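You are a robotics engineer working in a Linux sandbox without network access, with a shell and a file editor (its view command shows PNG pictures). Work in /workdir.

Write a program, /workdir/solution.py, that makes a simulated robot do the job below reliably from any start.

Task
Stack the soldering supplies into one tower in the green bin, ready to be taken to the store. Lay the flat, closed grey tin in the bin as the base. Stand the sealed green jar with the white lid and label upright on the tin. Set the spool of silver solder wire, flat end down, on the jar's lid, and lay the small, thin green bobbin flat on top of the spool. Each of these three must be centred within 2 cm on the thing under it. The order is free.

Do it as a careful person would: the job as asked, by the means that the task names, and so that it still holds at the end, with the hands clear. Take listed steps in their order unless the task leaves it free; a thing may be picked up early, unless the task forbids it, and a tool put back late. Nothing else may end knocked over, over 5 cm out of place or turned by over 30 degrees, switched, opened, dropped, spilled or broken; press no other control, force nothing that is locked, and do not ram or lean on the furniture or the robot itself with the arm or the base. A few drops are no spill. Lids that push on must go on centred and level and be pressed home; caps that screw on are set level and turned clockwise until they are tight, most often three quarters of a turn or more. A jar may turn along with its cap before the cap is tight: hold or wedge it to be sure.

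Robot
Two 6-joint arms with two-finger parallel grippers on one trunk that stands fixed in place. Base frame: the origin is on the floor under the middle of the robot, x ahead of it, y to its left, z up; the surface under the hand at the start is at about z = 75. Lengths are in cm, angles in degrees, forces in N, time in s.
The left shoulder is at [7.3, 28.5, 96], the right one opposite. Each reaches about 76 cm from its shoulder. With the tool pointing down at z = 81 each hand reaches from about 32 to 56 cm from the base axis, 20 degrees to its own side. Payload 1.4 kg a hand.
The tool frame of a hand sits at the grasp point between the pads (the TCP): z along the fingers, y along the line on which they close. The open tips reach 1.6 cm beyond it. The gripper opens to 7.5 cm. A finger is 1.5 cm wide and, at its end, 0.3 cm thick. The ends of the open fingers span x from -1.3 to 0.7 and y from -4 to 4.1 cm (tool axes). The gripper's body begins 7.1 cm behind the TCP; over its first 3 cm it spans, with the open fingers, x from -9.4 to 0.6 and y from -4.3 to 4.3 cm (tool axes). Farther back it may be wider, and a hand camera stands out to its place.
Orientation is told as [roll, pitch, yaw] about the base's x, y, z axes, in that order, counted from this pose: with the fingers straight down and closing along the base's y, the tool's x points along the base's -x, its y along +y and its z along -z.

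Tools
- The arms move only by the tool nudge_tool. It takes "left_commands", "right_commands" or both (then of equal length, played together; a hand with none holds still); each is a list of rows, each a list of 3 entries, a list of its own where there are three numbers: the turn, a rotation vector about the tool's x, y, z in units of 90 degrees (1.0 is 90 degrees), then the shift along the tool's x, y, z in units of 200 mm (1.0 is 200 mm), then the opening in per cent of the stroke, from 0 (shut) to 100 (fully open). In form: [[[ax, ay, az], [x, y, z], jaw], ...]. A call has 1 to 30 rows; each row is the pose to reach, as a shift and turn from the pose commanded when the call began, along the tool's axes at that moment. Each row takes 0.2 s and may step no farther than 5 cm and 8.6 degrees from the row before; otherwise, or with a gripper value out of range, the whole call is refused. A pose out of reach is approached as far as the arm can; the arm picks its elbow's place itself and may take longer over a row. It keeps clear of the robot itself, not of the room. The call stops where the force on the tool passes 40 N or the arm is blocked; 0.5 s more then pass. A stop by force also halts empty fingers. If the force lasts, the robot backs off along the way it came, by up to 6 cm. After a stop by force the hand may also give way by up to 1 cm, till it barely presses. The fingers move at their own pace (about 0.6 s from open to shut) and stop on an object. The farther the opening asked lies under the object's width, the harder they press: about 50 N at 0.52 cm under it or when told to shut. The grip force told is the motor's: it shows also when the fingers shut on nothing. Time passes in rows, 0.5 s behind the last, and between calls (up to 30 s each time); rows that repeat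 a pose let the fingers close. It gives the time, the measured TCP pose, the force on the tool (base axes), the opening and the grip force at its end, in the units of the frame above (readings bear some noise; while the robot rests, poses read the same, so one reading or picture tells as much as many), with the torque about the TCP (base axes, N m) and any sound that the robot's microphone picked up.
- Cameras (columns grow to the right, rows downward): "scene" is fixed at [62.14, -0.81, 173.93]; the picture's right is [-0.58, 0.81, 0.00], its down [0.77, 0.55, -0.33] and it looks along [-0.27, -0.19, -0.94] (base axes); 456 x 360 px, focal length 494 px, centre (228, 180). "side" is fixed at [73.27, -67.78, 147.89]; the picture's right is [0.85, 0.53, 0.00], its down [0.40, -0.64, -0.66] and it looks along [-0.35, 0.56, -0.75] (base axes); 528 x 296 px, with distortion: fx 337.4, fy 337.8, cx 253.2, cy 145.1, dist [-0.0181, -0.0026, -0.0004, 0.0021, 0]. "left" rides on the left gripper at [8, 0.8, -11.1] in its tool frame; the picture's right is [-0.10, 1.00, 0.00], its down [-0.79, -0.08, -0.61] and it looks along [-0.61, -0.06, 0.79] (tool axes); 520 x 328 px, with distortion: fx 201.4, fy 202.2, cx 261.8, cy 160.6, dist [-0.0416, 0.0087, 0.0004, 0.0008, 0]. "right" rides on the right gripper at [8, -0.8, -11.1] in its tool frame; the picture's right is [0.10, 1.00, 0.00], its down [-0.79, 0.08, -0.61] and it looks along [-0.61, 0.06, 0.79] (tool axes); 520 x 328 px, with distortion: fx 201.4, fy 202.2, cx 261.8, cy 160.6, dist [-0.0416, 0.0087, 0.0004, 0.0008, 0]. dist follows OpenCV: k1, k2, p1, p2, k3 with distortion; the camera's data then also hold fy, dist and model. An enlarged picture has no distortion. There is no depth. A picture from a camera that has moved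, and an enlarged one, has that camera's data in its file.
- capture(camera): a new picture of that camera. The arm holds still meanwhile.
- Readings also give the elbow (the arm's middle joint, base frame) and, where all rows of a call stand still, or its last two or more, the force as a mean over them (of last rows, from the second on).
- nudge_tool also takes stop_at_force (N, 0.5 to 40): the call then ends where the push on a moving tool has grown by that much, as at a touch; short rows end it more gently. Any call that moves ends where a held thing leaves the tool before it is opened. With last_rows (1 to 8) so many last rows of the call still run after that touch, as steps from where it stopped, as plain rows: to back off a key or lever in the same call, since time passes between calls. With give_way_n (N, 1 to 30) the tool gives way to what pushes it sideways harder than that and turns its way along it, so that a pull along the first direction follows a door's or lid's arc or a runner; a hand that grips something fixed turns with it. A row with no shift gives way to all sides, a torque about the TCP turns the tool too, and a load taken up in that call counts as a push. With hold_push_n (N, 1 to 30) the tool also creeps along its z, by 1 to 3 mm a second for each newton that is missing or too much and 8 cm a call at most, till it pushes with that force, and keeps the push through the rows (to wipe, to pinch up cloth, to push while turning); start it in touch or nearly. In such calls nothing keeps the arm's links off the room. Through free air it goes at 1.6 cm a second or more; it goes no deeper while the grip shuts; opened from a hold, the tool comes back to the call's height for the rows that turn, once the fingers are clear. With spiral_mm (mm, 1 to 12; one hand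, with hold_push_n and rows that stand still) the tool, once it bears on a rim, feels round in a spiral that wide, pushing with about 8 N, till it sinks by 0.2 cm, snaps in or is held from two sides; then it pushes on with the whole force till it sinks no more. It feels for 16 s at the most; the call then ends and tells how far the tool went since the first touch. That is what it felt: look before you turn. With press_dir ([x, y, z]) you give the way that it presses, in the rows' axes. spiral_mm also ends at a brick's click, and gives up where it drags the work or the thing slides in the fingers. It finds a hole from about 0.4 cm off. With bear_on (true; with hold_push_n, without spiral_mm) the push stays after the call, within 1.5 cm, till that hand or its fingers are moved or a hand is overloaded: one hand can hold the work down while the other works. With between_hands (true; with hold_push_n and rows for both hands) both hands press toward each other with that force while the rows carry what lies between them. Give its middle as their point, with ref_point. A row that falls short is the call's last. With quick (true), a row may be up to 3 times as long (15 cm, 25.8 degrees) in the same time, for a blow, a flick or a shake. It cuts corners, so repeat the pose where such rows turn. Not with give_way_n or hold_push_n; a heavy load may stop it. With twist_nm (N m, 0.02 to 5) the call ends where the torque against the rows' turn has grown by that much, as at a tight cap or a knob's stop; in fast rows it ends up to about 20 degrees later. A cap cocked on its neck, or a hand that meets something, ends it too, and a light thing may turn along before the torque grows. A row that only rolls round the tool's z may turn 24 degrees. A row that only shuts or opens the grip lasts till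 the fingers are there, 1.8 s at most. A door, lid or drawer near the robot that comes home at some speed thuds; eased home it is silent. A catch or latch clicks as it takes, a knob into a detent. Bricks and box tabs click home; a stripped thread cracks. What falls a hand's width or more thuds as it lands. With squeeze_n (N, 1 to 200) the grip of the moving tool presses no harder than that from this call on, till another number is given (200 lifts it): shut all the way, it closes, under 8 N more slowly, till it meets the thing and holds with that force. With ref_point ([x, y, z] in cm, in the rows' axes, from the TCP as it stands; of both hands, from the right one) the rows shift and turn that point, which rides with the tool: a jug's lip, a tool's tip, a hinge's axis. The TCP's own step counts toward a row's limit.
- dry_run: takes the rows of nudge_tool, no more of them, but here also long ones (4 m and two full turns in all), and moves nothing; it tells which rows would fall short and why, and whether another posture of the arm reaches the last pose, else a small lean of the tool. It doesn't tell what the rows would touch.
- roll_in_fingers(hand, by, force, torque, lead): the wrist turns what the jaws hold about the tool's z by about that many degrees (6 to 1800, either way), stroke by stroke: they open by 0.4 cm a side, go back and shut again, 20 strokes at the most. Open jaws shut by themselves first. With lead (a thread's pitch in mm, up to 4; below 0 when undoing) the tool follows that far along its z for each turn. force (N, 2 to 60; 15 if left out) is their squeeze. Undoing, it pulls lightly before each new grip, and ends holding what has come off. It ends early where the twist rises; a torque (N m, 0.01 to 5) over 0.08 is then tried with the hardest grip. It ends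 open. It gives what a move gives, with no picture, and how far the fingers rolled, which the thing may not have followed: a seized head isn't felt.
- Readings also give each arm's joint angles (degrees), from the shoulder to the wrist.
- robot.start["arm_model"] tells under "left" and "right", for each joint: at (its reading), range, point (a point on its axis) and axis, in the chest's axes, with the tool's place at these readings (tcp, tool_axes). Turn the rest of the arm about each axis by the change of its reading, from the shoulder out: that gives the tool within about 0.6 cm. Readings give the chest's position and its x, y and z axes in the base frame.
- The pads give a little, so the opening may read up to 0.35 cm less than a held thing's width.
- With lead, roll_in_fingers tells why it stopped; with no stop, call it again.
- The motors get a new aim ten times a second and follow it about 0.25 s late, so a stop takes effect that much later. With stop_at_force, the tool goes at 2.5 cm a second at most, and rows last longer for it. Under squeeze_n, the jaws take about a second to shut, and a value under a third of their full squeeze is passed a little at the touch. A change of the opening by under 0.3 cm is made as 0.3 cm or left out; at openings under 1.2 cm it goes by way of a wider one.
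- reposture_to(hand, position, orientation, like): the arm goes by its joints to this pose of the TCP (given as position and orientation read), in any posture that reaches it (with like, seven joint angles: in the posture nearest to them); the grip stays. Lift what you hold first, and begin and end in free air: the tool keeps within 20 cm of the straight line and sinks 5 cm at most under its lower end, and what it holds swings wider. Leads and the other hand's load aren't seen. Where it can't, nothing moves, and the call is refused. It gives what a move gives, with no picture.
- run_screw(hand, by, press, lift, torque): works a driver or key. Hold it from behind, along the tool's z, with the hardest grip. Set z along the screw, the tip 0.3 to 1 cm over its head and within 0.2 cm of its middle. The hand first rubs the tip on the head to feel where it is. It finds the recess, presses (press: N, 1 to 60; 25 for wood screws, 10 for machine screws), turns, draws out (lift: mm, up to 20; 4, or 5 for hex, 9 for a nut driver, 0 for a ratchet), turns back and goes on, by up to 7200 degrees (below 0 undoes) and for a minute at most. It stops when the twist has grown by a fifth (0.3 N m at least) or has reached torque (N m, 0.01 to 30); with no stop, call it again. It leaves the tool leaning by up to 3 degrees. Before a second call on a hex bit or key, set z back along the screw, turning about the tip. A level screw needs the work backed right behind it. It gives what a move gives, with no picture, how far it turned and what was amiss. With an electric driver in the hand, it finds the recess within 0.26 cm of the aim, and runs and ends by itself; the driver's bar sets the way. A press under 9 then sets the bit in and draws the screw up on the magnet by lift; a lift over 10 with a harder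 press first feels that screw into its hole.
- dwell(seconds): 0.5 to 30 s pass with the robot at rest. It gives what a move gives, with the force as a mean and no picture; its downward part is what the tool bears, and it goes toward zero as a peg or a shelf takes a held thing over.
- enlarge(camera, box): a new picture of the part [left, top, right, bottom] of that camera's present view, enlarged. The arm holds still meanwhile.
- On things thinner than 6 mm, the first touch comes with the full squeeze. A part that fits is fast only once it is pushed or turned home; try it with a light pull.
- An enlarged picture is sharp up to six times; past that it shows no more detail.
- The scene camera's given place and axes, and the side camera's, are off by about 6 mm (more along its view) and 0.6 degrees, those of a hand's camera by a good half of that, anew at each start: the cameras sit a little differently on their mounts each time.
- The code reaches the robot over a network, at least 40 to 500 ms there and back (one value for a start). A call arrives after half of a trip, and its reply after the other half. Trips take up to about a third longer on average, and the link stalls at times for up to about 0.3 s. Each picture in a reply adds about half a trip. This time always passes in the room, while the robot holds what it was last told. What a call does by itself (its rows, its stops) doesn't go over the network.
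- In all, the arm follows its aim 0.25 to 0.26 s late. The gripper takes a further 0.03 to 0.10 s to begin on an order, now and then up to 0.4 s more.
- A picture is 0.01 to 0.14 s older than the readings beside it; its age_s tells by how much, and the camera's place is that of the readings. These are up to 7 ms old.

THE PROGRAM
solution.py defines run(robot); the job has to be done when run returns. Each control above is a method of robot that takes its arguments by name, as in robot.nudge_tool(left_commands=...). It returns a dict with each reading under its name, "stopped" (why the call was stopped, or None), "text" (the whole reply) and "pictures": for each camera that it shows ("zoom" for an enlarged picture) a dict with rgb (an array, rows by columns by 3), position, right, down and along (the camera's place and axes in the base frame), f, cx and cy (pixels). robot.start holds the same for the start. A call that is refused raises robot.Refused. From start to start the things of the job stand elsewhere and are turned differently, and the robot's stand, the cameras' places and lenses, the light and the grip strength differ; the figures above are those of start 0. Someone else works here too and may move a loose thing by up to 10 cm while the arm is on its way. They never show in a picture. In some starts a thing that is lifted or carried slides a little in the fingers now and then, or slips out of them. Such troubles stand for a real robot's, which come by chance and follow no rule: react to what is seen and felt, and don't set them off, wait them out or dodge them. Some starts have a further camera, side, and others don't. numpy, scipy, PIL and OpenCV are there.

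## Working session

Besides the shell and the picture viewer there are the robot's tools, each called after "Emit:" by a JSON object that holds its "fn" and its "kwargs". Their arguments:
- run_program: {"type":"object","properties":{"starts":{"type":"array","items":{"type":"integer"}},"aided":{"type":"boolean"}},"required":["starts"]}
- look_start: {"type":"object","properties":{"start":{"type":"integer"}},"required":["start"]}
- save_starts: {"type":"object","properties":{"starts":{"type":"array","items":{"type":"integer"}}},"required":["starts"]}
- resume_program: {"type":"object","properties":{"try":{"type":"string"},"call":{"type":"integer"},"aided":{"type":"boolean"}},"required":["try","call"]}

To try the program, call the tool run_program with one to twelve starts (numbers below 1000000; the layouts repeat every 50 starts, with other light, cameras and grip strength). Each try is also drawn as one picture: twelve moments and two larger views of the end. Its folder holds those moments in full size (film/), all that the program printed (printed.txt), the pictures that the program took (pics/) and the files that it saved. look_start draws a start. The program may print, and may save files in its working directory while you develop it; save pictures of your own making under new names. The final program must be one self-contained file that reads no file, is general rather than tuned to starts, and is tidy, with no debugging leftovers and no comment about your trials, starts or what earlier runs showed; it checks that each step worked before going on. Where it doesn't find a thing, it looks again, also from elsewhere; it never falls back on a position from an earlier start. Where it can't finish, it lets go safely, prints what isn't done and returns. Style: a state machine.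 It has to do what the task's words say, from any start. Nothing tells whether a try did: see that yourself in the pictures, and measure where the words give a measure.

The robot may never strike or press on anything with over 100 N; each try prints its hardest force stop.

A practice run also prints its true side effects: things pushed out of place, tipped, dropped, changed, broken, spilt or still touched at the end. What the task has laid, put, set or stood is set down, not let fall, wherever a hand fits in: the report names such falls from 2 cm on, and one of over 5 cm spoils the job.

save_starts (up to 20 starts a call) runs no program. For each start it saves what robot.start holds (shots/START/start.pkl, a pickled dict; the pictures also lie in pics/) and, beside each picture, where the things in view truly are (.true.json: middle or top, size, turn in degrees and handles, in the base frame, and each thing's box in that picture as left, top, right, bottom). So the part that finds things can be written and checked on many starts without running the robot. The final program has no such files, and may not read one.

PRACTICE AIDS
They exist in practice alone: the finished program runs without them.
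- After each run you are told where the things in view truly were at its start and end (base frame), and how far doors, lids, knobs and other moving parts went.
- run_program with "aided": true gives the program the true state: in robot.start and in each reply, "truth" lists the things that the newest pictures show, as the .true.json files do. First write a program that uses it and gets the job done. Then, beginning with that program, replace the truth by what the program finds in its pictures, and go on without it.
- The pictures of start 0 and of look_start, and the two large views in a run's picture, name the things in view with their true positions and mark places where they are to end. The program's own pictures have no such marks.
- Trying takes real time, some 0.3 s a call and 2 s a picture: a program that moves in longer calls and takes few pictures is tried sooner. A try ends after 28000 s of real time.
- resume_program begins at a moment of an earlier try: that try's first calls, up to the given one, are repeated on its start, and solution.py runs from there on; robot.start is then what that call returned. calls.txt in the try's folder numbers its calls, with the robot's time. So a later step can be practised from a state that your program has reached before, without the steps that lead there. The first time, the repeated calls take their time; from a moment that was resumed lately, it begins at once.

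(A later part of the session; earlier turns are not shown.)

Emit:
{"fn": "run_program", "kwargs": {"starts": [30015,30167,30318,30469,30620,30772,30923,31074,31226,31377,31528,31681]}}

```text
start 30015: the program ran to its end; ended at 170 s after 106 calls; force stops 0; side effects: none; picture: runs/028_start30015/film.png
truly, at the start (base frame, cm): desiccant tin middle [45.4, -33.9, 75.7], turned -61.0 degrees; green pass bin 901 top [55.0, -9.6, 75.4], turned -86.0 degrees; cold paste jar middle [37.0, -11.6, 78.0], turned -30.0 degrees; solder spool middle [34.1, 6.6, 77.0], turned 151.0 degrees; solder wick bobbin middle [28.3, -19.4, 75.4], turned 69.0 degrees; lid middle [37.0, -11.6, 80.6], turned -30.0 degrees; small transformer middle [50.3, 22.0, 77.7], turned -88.0 degrees; green pass bin middle [55.0, -9.6, 78.0], turned -86.0 degrees; black antistatic tray middle [50.0, 25.4, 76.2], turned -83.0 degrees; small transformer middle [49.8, 28.9, 77.7], turned -79.0 degrees; pin headers box middle [50.0, -70.0, 78.0], turned -60.0 degrees
truly, at the end (base frame, cm): desiccant tin middle [53.2, -9.8, 76.1], turned 63.0 degrees; green pass bin 901 top [55.0, -9.6, 75.4], turned -86.0 degrees; cold paste jar middle [52.8, -10.3, 79.8], turned -38.0 degrees; solder spool middle [52.6, -10.5, 85.1], turned 121.0 degrees; solder wick bobbin middle [52.5, -10.7, 87.6], turned 36.0 degrees; pin headers box middle [50.0, -70.0, 78.0], turned -60.0 degrees; small transformer middle [49.8, 28.9, 77.7], turned -79.0 degrees; black antistatic tray middle [50.0, 25.4, 76.2], turned -83.0 degrees; small transformer middle [50.3, 22.0, 77.7], turned -88.0 degrees
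right hand, tin: set it on the tower
right hand, jar: set it on the tower
right hand, spool: set it on the tower
right hand, bobbin: set it on the tower
The tower stands in the bin.

start 30167: the program ran to its end; ended at 227 s after 143 calls; force stops 0; side effects: none; picture: runs/028_start30167/film.png
truly, at the start (base frame, cm): desiccant tin middle [61.8, -5.4, 75.7], turned -97.0 degrees; green pass bin 901 top [55.0, 12.5, 75.4], turned -86.0 degrees; cold paste jar middle [37.0, 10.5, 78.0], turned -30.0 degrees; solder spool middle [35.2, 26.6, 77.0], turned -6.0 degrees; solder wick bobbin middle [41.9, -9.6, 75.4], turned -104.0 degrees; lid middle [37.0, 10.5, 80.6], turned -30.0 degrees; green pass bin middle [55.0, 12.5, 78.0], turned -86.0 degrees; small transformer middle [50.3, 44.1, 77.7], turned -88.0 degrees; black antistatic tray middle [50.0, 47.5, 76.2], turned -83.0 degrees; small transformer middle [49.8, 51.0, 77.7], turned -79.0 degrees; pin headers box middle [50.0, -75.0, 78.0], turned -60.0 degrees
truly, at the end (base frame, cm): desiccant tin middle [54.9, 12.8, 76.1], turned -176.0 degrees; cold paste jar middle [54.6, 13.0, 79.8], turned -11.0 degrees; solder spool middle [54.6, 12.9, 85.1], turned -18.0 degrees; solder wick bobbin middle [54.5, 13.1, 87.6], turned -76.0 degrees; small transformer middle [49.8, 51.0, 77.7], turned -79.0 degrees; small transformer middle [50.3, 44.1, 77.7], turned -88.0 degrees; black antistatic tray middle [50.0, 47.5, 76.2], turned -83.0 degrees; pin headers box middle [50.0, -75.0, 78.0], turned -60.0 degrees
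right hand, tin: push it to where it can be gripped
right hand, jar: put it down at a better place
right hand, tin: set it on the tower
left hand, jar: set it on the tower
left hand, spool: set it on the tower
left hand, bobbin: set it on the tower
The tower stands in the bin.

start 30318: the program ran to its end; ended at 241 s after 130 calls; force stops 0; side effects: none; picture: runs/028_start30318/film.png
truly, at the start (base frame, cm): desiccant tin middle [59.5, 2.4, 75.7], turned 38.0 degrees; green pass bin 901 top [50.0, 21.8, 75.4], turned -86.0 degrees; cold paste jar middle [32.0, 19.8, 78.0], turned -30.0 degrees; solder spool middle [26.1, 35.5, 77.0], turned 62.0 degrees; solder wick bobbin middle [37.0, -1.2, 75.4], turned -133.0 degrees; lid middle [32.0, 19.8, 80.6], turned -30.0 degrees; green pass bin middle [50.0, 21.8, 78.0], turned -86.0 degrees; small transformer middle [45.3, 53.4, 77.7], turned -88.0 degrees; black antistatic tray middle [45.0, 56.8, 76.2], turned -83.0 degrees; small transformer middle [44.8, 60.3, 77.7], turned -79.0 degrees; pin headers box middle [45.0, -70.0, 78.0], turned -60.0 degrees
truly, at the end (base frame, cm): desiccant tin middle [48.5, 21.7, 76.1], turned -55.0 degrees; green pass bin 901 top [50.0, 21.8, 75.4], turned -86.0 degrees; cold paste jar middle [48.2, 21.9, 79.8], turned -20.0 degrees; solder spool middle [48.1, 21.9, 85.1], turned -24.0 degrees; solder wick bobbin middle [48.2, 22.0, 87.6], turned -99.0 degrees; small transformer middle [45.3, 53.4, 77.7], turned -88.0 degrees; small transformer middle [44.8, 60.3, 77.7], turned -79.0 degrees; black antistatic tray middle [45.0, 56.8, 76.2], turned -83.0 degrees; pin headers box middle [45.0, -70.0, 78.0], turned -60.0 degrees; lid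 middle [48.2, 21.9, 82.4], turned -20.0 degrees; green pass bin middle [50.0, 21.8, 78.0], turned -86.0 degrees
right hand, tin: put it down at a better place
left hand, tin: set it on the tower
left hand, jar: set it on the tower
left hand, spool: set it on the tower
left hand, bobbin: set it on the tower
The tower stands in the bin.

start 30469: the program ran to its end; ended at 406 s after 219 calls; force stops 0; side effects: none; picture: runs/028_start30469/film.png
truly, at the start (base frame, cm): desiccant tin middle [65.5, -24.1, 75.7], turned 56.0 degrees; green pass bin 901 top [64.3, 5.0, 75.4], turned -86.0 degrees; cold paste jar middle [46.3, 3.0, 78.0], turned -30.0 degrees; solder spool middle [39.7, 12.3, 77.0], turned -79.0 degrees; solder wick bobbin middle [48.8, -13.0, 75.4], turned -42.0 degrees; lid middle [46.3, 3.0, 80.6], turned -30.0 degrees; pin headers box middle [40.0, -70.0, 78.0], turned -60.0 degrees; green pass bin middle [64.3, 5.0, 78.0], turned -86.0 degrees; small transformer middle [59.6, 36.6, 77.7], turned -88.0 degrees; black antistatic tray middle [59.3, 40.0, 76.2], turned -83.0 degrees
truly, at the end (base frame, cm): desiccant tin middle [59.4, 4.1, 76.1], turned 3.0 degrees; cold paste jar middle [59.4, 3.9, 79.8], turned -73.0 degrees; solder spool middle [59.6, 3.4, 85.1], turned -146.0 degrees; solder wick bobbin middle [59.5, 3.4, 87.6], turned -59.0 degrees; pin headers box middle [40.0, -70.0, 78.0], turned -60.0 degrees; small transformer middle [59.1, 43.5, 77.7], turned -79.0 degrees; black antistatic tray middle [59.3, 40.0, 76.2], turned -83.0 degrees; small transformer middle [59.6, 36.6, 77.7], turned -88.0 degrees
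left hand, spool: put it down at a better place
left hand, jar: put it down at a better place
right hand, bin: slide it along the bench
right hand, tin: push it to where it can be gripped
right hand, tin: push it to where it can be gripped
right hand, tin: set it on the tower
right hand, jar: set it on the tower
right hand, spool: set it on the tower
right hand, bobbin: set it on the tower
right hand, bin: slide it along the bench
The tower stands in the bin.

start 30620: the program ran to its end; ended at 162 s after 111 calls; force stops 0; side effects: none; picture: runs/028_start30620/film.png
truly, at the start (base frame, cm): desiccant tin middle [49.4, -35.4, 75.7], turned 20.0 degrees; green pass bin 901 top [60.0, -13.5, 75.4], turned -86.0 degrees; cold paste jar middle [42.0, -15.5, 78.0], turned -30.0 degrees; solder spool middle [33.3, -4.9, 77.0], turned -162.0 degrees; solder wick bobbin middle [38.8, -23.9, 75.4], turned 4.0 degrees; lid middle [42.0, -15.5, 80.6], turned -30.0 degrees; small transformer middle [55.3, 18.1, 77.7], turned -88.0 degrees; green pass bin middle [60.0, -13.5, 78.0], turned -86.0 degrees; black antistatic tray middle [55.0, 21.5, 76.2], turned -83.0 degrees; small transformer middle [54.8, 25.0, 77.7], turned -79.0 degrees
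truly, at the end (base frame, cm): desiccant tin middle [60.0, -13.4, 76.1], turned 4.0 degrees; green pass bin 901 top [60.0, -13.5, 75.4], turned -86.0 degrees; cold paste jar middle [59.7, -13.6, 79.8], turned -35.0 degrees; solder spool middle [59.4, -13.9, 85.1], turned 173.0 degrees; solder wick bobbin middle [59.3, -14.3, 87.6], turned 11.0 degrees; pin headers box middle [55.0, -75.0, 78.0], turned -60.0 degrees; small transformer middle [54.8, 25.0, 77.7], turned -79.0 degrees; black antistatic tray middle [55.0, 21.5, 76.2], turned -83.0 degrees
right hand, tin: set it on the tower
right hand, tin: set it on the tower
right hand, jar: set it on the tower
right hand, spool: set it on the tower
right hand, bobbin: set it on the tower
The tower stands in the bin.

start 30772: the program ran to its end; ended at 218 s after 132 calls; force stops 0; side effects: none; picture: runs/028_start30772/film.png
truly, at the start (base frame, cm): desiccant tin middle [64.0, 1.3, 75.7], turned 51.0 degrees; green pass bin 901 top [55.0, 18.7, 75.4], turned -86.0 degrees; cold paste jar middle [37.0, 16.7, 78.0], turned -30.0 degrees; solder spool middle [30.8, 33.4, 77.0], turned -146.0 degrees; solder wick bobbin middle [44.8, -8.1, 75.4], turned -102.0 degrees; lid middle [37.0, 16.7, 80.6], turned -30.0 degrees; green pass bin middle [55.0, 18.7, 78.0], turned -86.0 degrees; small transformer middle [50.3, 50.3, 77.7], turned -88.0 degrees; black antistatic tray middle [50.0, 53.7, 76.2], turned -83.0 degrees; small transformer middle [49.8, 57.2, 77.7], turned -79.0 degrees; pin headers box middle [50.0, -75.0, 78.0], turned -60.0 degrees
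truly, at the end (base frame, cm): desiccant tin middle [55.3, 18.7, 76.1], turned -56.0 degrees; green pass bin 901 top [55.0, 18.7, 75.4], turned -86.0 degrees; cold paste jar middle [55.0, 19.0, 79.8], turned -19.0 degrees; solder spool middle [54.9, 18.9, 85.1], turned -154.0 degrees; solder wick bobbin middle [54.9, 18.8, 87.6], turned -70.0 degrees; small transformer middle [50.3, 50.3, 77.7], turned -88.0 degrees; small transformer middle [49.8, 57.2, 77.7], turned -79.0 degrees; black antistatic tray middle [50.0, 53.7, 76.2], turned -83.0 degrees; pin headers box middle [50.0, -75.0, 78.0], turned -60.0 degrees; lid middle [55.0, 19.0, 82.4], turned -19.0 degrees
right hand, tin: put it down at a better place
left hand, tin: set it on the tower
left hand, jar: set it on the tower
left hand, spool: set it on the tower
left hand, spool: set it on the tower
left hand, bobbin: set it on the tower
The tower stands in the bin.

start 30923: the program ran to its end; ended at 154 s after 106 calls; force stops 0; side effects: none; picture: runs/028_start30923/film.png
truly, at the start (base frame, cm): desiccant tin middle [56.3, -16.8, 75.7], turned 25.0 degrees; green pass bin 901 top [55.0, -2.4, 75.4], turned -86.0 degrees; cold paste jar middle [37.0, -4.4, 78.0], turned -30.0 degrees; solder spool middle [41.3, 12.9, 77.0], turned 158.0 degrees; solder wick bobbin middle [44.3, -25.7, 75.4], turned -69.0 degrees; lid middle [37.0, -4.4, 80.6], turned -30.0 degrees; small transformer middle [50.3, 29.2, 77.7], turned -88.0 degrees; green pass bin middle [55.0, -2.4, 78.0], turned -86.0 degrees; black antistatic tray middle [50.0, 32.6, 76.2], turned -83.0 degrees; pin headers box middle [50.0, -65.0, 78.0], turned -60.0 degrees; small transformer middle [49.8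, 36.1, 77.7], turned -79.0 degrees
truly, at the end (base frame, cm): desiccant tin middle [53.3, -2.6, 76.1], turned 63.0 degrees; green pass bin 901 top [55.0, -2.4, 75.4], turned -86.0 degrees; cold paste jar middle [53.2, -2.8, 79.8], turned -39.0 degrees; solder spool middle [53.0, -3.1, 85.1], turned 138.0 degrees; solder wick bobbin middle [52.6, -3.1, 87.6], turned -45.0 degrees; small transformer middle [49.8, 36.1, 77.7], turned -79.0 degrees; pin headers box middle [50.0, -65.0, 78.0], turned -60.0 degrees; black antistatic tray middle [50.0, 32.6, 76.2], turned -83.0 degrees; small transformer middle [50.3, 29.2, 77.7], turned -88.0 degrees
right hand, tin: set it on the tower
right hand, jar: set it on the tower
right hand, spool: set it on the tower
right hand, bobbin: set it on the tower
The tower stands in the bin.

start 31074: the program ran to its end; ended at 156 s after 106 calls; force stops 0; side effects: none; picture: runs/028_start31074/film.png
truly, at the start (base frame, cm): desiccant tin middle [59.8, -25.6, 75.7], turned 29.0 degrees; green pass bin 901 top [55.0, -4.2, 75.4], turned -86.0 degrees; cold paste jar middle [37.0, -6.2, 78.0], turned -30.0 degrees; solder spool middle [37.9, 7.1, 77.0], turned -117.0 degrees; solder wick bobbin middle [30.2, -31.2, 75.4], turned 93.0 degrees; lid middle [37.0, -6.2, 80.6], turned -30.0 degrees; green pass bin middle [55.0, -4.2, 78.0], turned -86.0 degrees; small transformer middle [50.3, 27.4, 77.7], turned -88.0 degrees; black antistatic tray middle [50.0, 30.8, 76.2], turned -83.0 degrees; small transformer middle [49.8, 34.3, 77.7], turned -79.0 degrees; pin headers box middle [50.0, -75.0, 78.0], turned -60.0 degrees
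truly, at the end (base frame, cm): desiccant tin middle [55.5, -3.9, 76.1], turned 63.0 degrees; green pass bin 901 top [55.0, -4.2, 75.4], turned -86.0 degrees; cold paste jar middle [55.4, -4.2, 79.8], turned -40.0 degrees; solder spool middle [55.4, -4.6, 85.1], turned -139.0 degrees; solder wick bobbin middle [55.5, -4.3, 87.6], turned 172.0 degrees; small transformer middle [49.8, 34.3, 77.7], turned -79.0 degrees; black antistatic tray middle [50.0, 30.8, 76.2], turned -83.0 degrees; small transformer middle [50.3, 27.4, 77.7], turned -88.0 degrees; pin headers box middle [50.0, -75.0, 78.0], turned -60.0 degrees
right hand, tin: set it on the tower
right hand, jar: set it on the tower
right hand, spool: set it on the tower
right hand, bobbin: set it on the tower
The tower stands in the bin.

start 31226: the program ran to its end; ended at 167 s after 107 calls; force stops 0; side effects: none; picture: runs/028_start31226/film.png
truly, at the start (base frame, cm): desiccant tin middle [49.4, -11.7, 75.7], turned -40.0 degrees; green pass bin 901 top [55.0, 17.3, 75.4], turned -86.0 degrees; cold paste jar middle [37.0, 15.3, 78.0], turned -30.0 degrees; solder spool middle [36.6, 31.5, 77.0], turned 73.0 degrees; solder wick bobbin middle [37.1, -9.6, 75.4], turned -62.0 degrees; lid middle [37.0, 15.3, 80.6], turned -30.0 degrees; green pass bin middle [55.0, 17.3, 78.0], turned -86.0 degrees; pin headers box middle [50.0, -65.0, 78.0], turned -60.0 degrees; small transformer middle [50.3, 48.9, 77.7], turned -88.0 degrees
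truly, at the end (base frame, cm): desiccant tin middle [55.5, 17.2, 76.1], turned -56.0 degrees; green pass bin 901 top [55.0, 17.3, 75.4], turned -86.0 degrees; cold paste jar middle [55.4, 17.3, 79.8], turned -18.0 degrees; solder spool middle [55.3, 17.3, 85.1], turned 71.0 degrees; solder wick bobbin middle [54.9, 17.5, 87.6], turned -24.0 degrees; small transformer middle [50.3, 48.9, 77.7], turned -88.0 degrees; small transformer middle [49.8, 55.8, 77.7], turned -79.0 degrees; black antistatic tray middle [50.0, 52.3, 76.2], turned -83.0 degrees; pin headers box middle [50.0, -65.0, 78.0], turned -60.0 degrees
left hand, tin: set it on the tower
left hand, jar: set it on the tower
left hand, spool: set it on the tower
left hand, bobbin: set it on the tower
The tower stands in the bin.

start 31377: the program ran to its end; ended at 165 s after 112 calls; force stops 0; side effects: none; picture: runs/028_start31377/film.png
truly, at the start (base frame, cm): desiccant tin middle [48.8, -12.9, 75.7], turned -140.0 degrees; green pass bin 901 top [55.0, 9.8, 75.4], turned -86.0 degrees; cold paste jar middle [37.0, 7.8, 78.0], turned -30.0 degrees; solder spool middle [27.9, 17.3, 77.0], turned -114.0 degrees; solder wick bobbin middle [32.5, -18.1, 75.4], turned -21.0 degrees; lid middle [37.0, 7.8, 80.6], turned -30.0 degrees; green pass bin middle [55.0, 9.8, 78.0], turned -86.0 degrees; pin headers box middle [50.0, -70.0, 78.0], turned -60.0 degrees; small transformer middle [50.3, 41.4, 77.7], turned -88.0 degrees; black antistatic tray middle [50.0, 44.8, 76.2], turned -83.0 degrees
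truly, at the end (base frame, cm): desiccant tin middle [53.8, 9.9, 76.1], turned -116.0 degrees; green pass bin 901 top [55.0, 9.8, 75.4], turned -86.0 degrees; cold paste jar middle [53.6, 10.1, 79.8], turned -18.0 degrees; solder spool middle [53.5, 10.0, 85.1], turned -76.0 degrees; solder wick bobbin middle [53.3, 10.0, 87.6], turned 16.0 degrees; small transformer middle [49.8, 48.3, 77.7], turned -79.0 degrees; small transformer middle [50.3, 41.4, 77.7], turned -88.0 degrees; black antistatic tray middle [50.0, 44.8, 76.2], turned -83.0 degrees; pin headers box middle [50.0, -70.0, 78.0], turned -60.0 degrees
right hand, tin: set it on the tower
right hand, tin: set it on the tower
left hand, jar: set it on the tower
left hand, spool: set it on the tower
left hand, bobbin: set it on the tower
The tower stands in the bin.

start 31528: the program ran to its end; ended at 202 s after 135 calls; force stops 0; side effects: none; picture: runs/028_start31528/film.png
truly, at the start (base frame, cm): desiccant tin middle [55.6, -6.4, 75.7], turned -95.0 degrees; green pass bin 901 top [50.0, 18.8, 75.4], turned -86.0 degrees; cold paste jar middle [32.0, 16.8, 78.0], turned -30.0 degrees; solder spool middle [33.7, 31.9, 77.0], turned 57.0 degrees; solder wick bobbin middle [40.0, 2.6, 75.4], turned -37.0 degrees; lid middle [32.0, 16.8, 80.6], turned -30.0 degrees; green pass bin middle [50.0, 18.8, 78.0], turned -86.0 degrees; small transformer middle [45.3, 50.4, 77.7], turned -88.0 degrees; pin headers box middle [45.0, -70.0, 78.0], turned -60.0 degrees; black antistatic tray middle [45.0, 53.8, 76.2], turned -83.0 degrees; small transformer middle [44.8, 57.3, 77.7], turned -79.0 degrees
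truly, at the end (base frame, cm): desiccant tin middle [50.2, 18.9, 76.1], turned 124.0 degrees; green pass bin 901 top [50.0, 18.8, 75.4], turned -86.0 degrees; cold paste jar middle [49.9, 19.0, 79.8], turned -2.0 degrees; solder spool middle [49.8, 19.1, 85.1], turned -24.0 degrees; solder wick bobbin middle [49.8, 19.3, 87.6], turned 3.0 degrees; small transformer middle [45.3, 50.4, 77.7], turned -88.0 degrees; small transformer middle [44.8, 57.3, 77.7], turned -79.0 degrees; black antistatic tray middle [45.0, 53.8, 76.2], turned -83.0 degrees; pin headers box middle [45.0, -70.0, 78.0], turned -60.0 degrees; lid middle [49.9, 19.0, 82.4], turned -2.0 degrees; green pass bin middle [50.0, 18.8, 78.0], turned -86.0 degrees
right hand, tin: put it down at a better place
left hand, tin: set it on the tower
left hand, jar: set it on the tower
left hand, spool: set it on the tower
left hand, spool: set it on the tower
left hand, bobbin: set it on the tower
The tower stands in the bin.

start 31681: the program ran to its end; ended at 396 s after 173 calls; force stops 0; side effects: none; picture: runs/028_start31681/film.png
truly, at the start (base frame, cm): desiccant tin middle [74.6, -14.3, 75.7], turned -83.0 degrees; green pass bin 901 top [66.2, 5.0, 75.4], turned -86.0 degrees; cold paste jar middle [48.2, 3.0, 78.0], turned -30.0 degrees; solder spool middle [39.1, 19.5, 77.0], turned -124.0 degrees; solder wick bobbin middle [41.7, -18.1, 75.4], turned 96.0 degrees; lid middle [48.2, 3.0, 80.6], turned -30.0 degrees; pin headers box middle [50.0, -70.0, 78.0], turned -60.0 degrees; green pass bin middle [66.2, 5.0, 78.0], turned -86.0 degrees; small transformer middle [61.5, 36.6, 77.7], turned -88.0 degrees
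truly, at the end (base frame, cm): desiccant tin middle [81.7, -1.2, 75.7], turned -111.0 degrees; green pass bin 901 top [65.0, 4.6, 75.4], turned -87.0 degrees; cold paste jar middle [31.1, 2.5, 78.0], turned -14.0 degrees; solder spool middle [39.1, 19.5, 77.0], turned -124.0 degrees; solder wick bobbin middle [41.7, -18.1, 75.4], turned 96.0 degrees; pin headers box middle [50.0, -70.0, 78.0], turned -60.0 degrees; small transformer middle [61.0, 43.5, 77.7], turned -79.0 degrees; black antistatic tray middle [61.2, 40.0, 76.2], turned -83.0 degrees; small transformer middle [61.5, 36.6, 77.7], turned -88.0 degrees
right hand, jar: put it down at a better place
right hand, bin: slide it along the bench
right hand, tin: push it to where it can be gripped
right hand, tin: push it to where it can be gripped
right hand, tin: push it to where it can be gripped
right hand, tin: push it to where it can be gripped
right hand, tin: push it to where it can be gripped
right hand, tin: push it to where it can be gripped
right hand, tin: push it to where it can be gripped
right hand, tin: push it to where it can be gripped
right hand, tin: push it to where it can be gripped
left hand, bin: slide it along the bench
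Not done: the tin is not in its place in the tower.
Not done: the jar is not in its place in the tower.
Not done: the spool is not in its place in the tower.
Not done: the bobbin is not in its place in the tower.
```

```bash
cd /workdir && ls runs | tail -15 && cat runs/028_start31681/printed.txt && wc -l src/*.py && cat runs/028_start31681/calls.txt | wc -l
```

```text
026_start361
027_start20705
027_start8833
028_start30015
028_start30167
028_start30318
028_start30469
028_start30620
028_start30772
028_start30923
028_start31074
028_start31226
028_start31377
028_start31528
028_start31681
right hand, jar: put it down at a better place
right hand, bin: slide it along the bench
right hand, tin: push it to where it can be gripped
right hand, tin: push it to where it can be gripped
right hand, tin: push it to where it can be gripped
right hand, tin: push it to where it can be gripped
right hand, tin: push it to where it can be gripped
right hand, tin: push it to where it can be gripped
right hand, tin: push it to where it can be gripped
right hand, tin: push it to where it can be gripped
right hand, tin: push it to where it can be gripped
left hand, bin: slide it along the bench
Not done: the tin is not in its place in the tower.
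Not done: the jar is not in its place in the tower.
Not done: the spool is not in its place in the tower.
Not done: the bobbin is not in its place in the tower.
   135 src/a_geom.py
   323 src/b_shapes.py
   350 src/c_vision.py
    96 src/d_arm.py
   530 src/e_plan.py
   210 src/f_hand.py
   155 src/g_bench.py
   415 src/h_job.py
    58 src/x_debug.py
    22 src/x_exp2.py
    22 src/x_exp3.py
    17 src/x_exp4.py
    18 src/x_exp5.py
    46 src/x_exp6.py
     9 src/x_exp7.py
    30 src/x_probe.py
  2436 total
173
```

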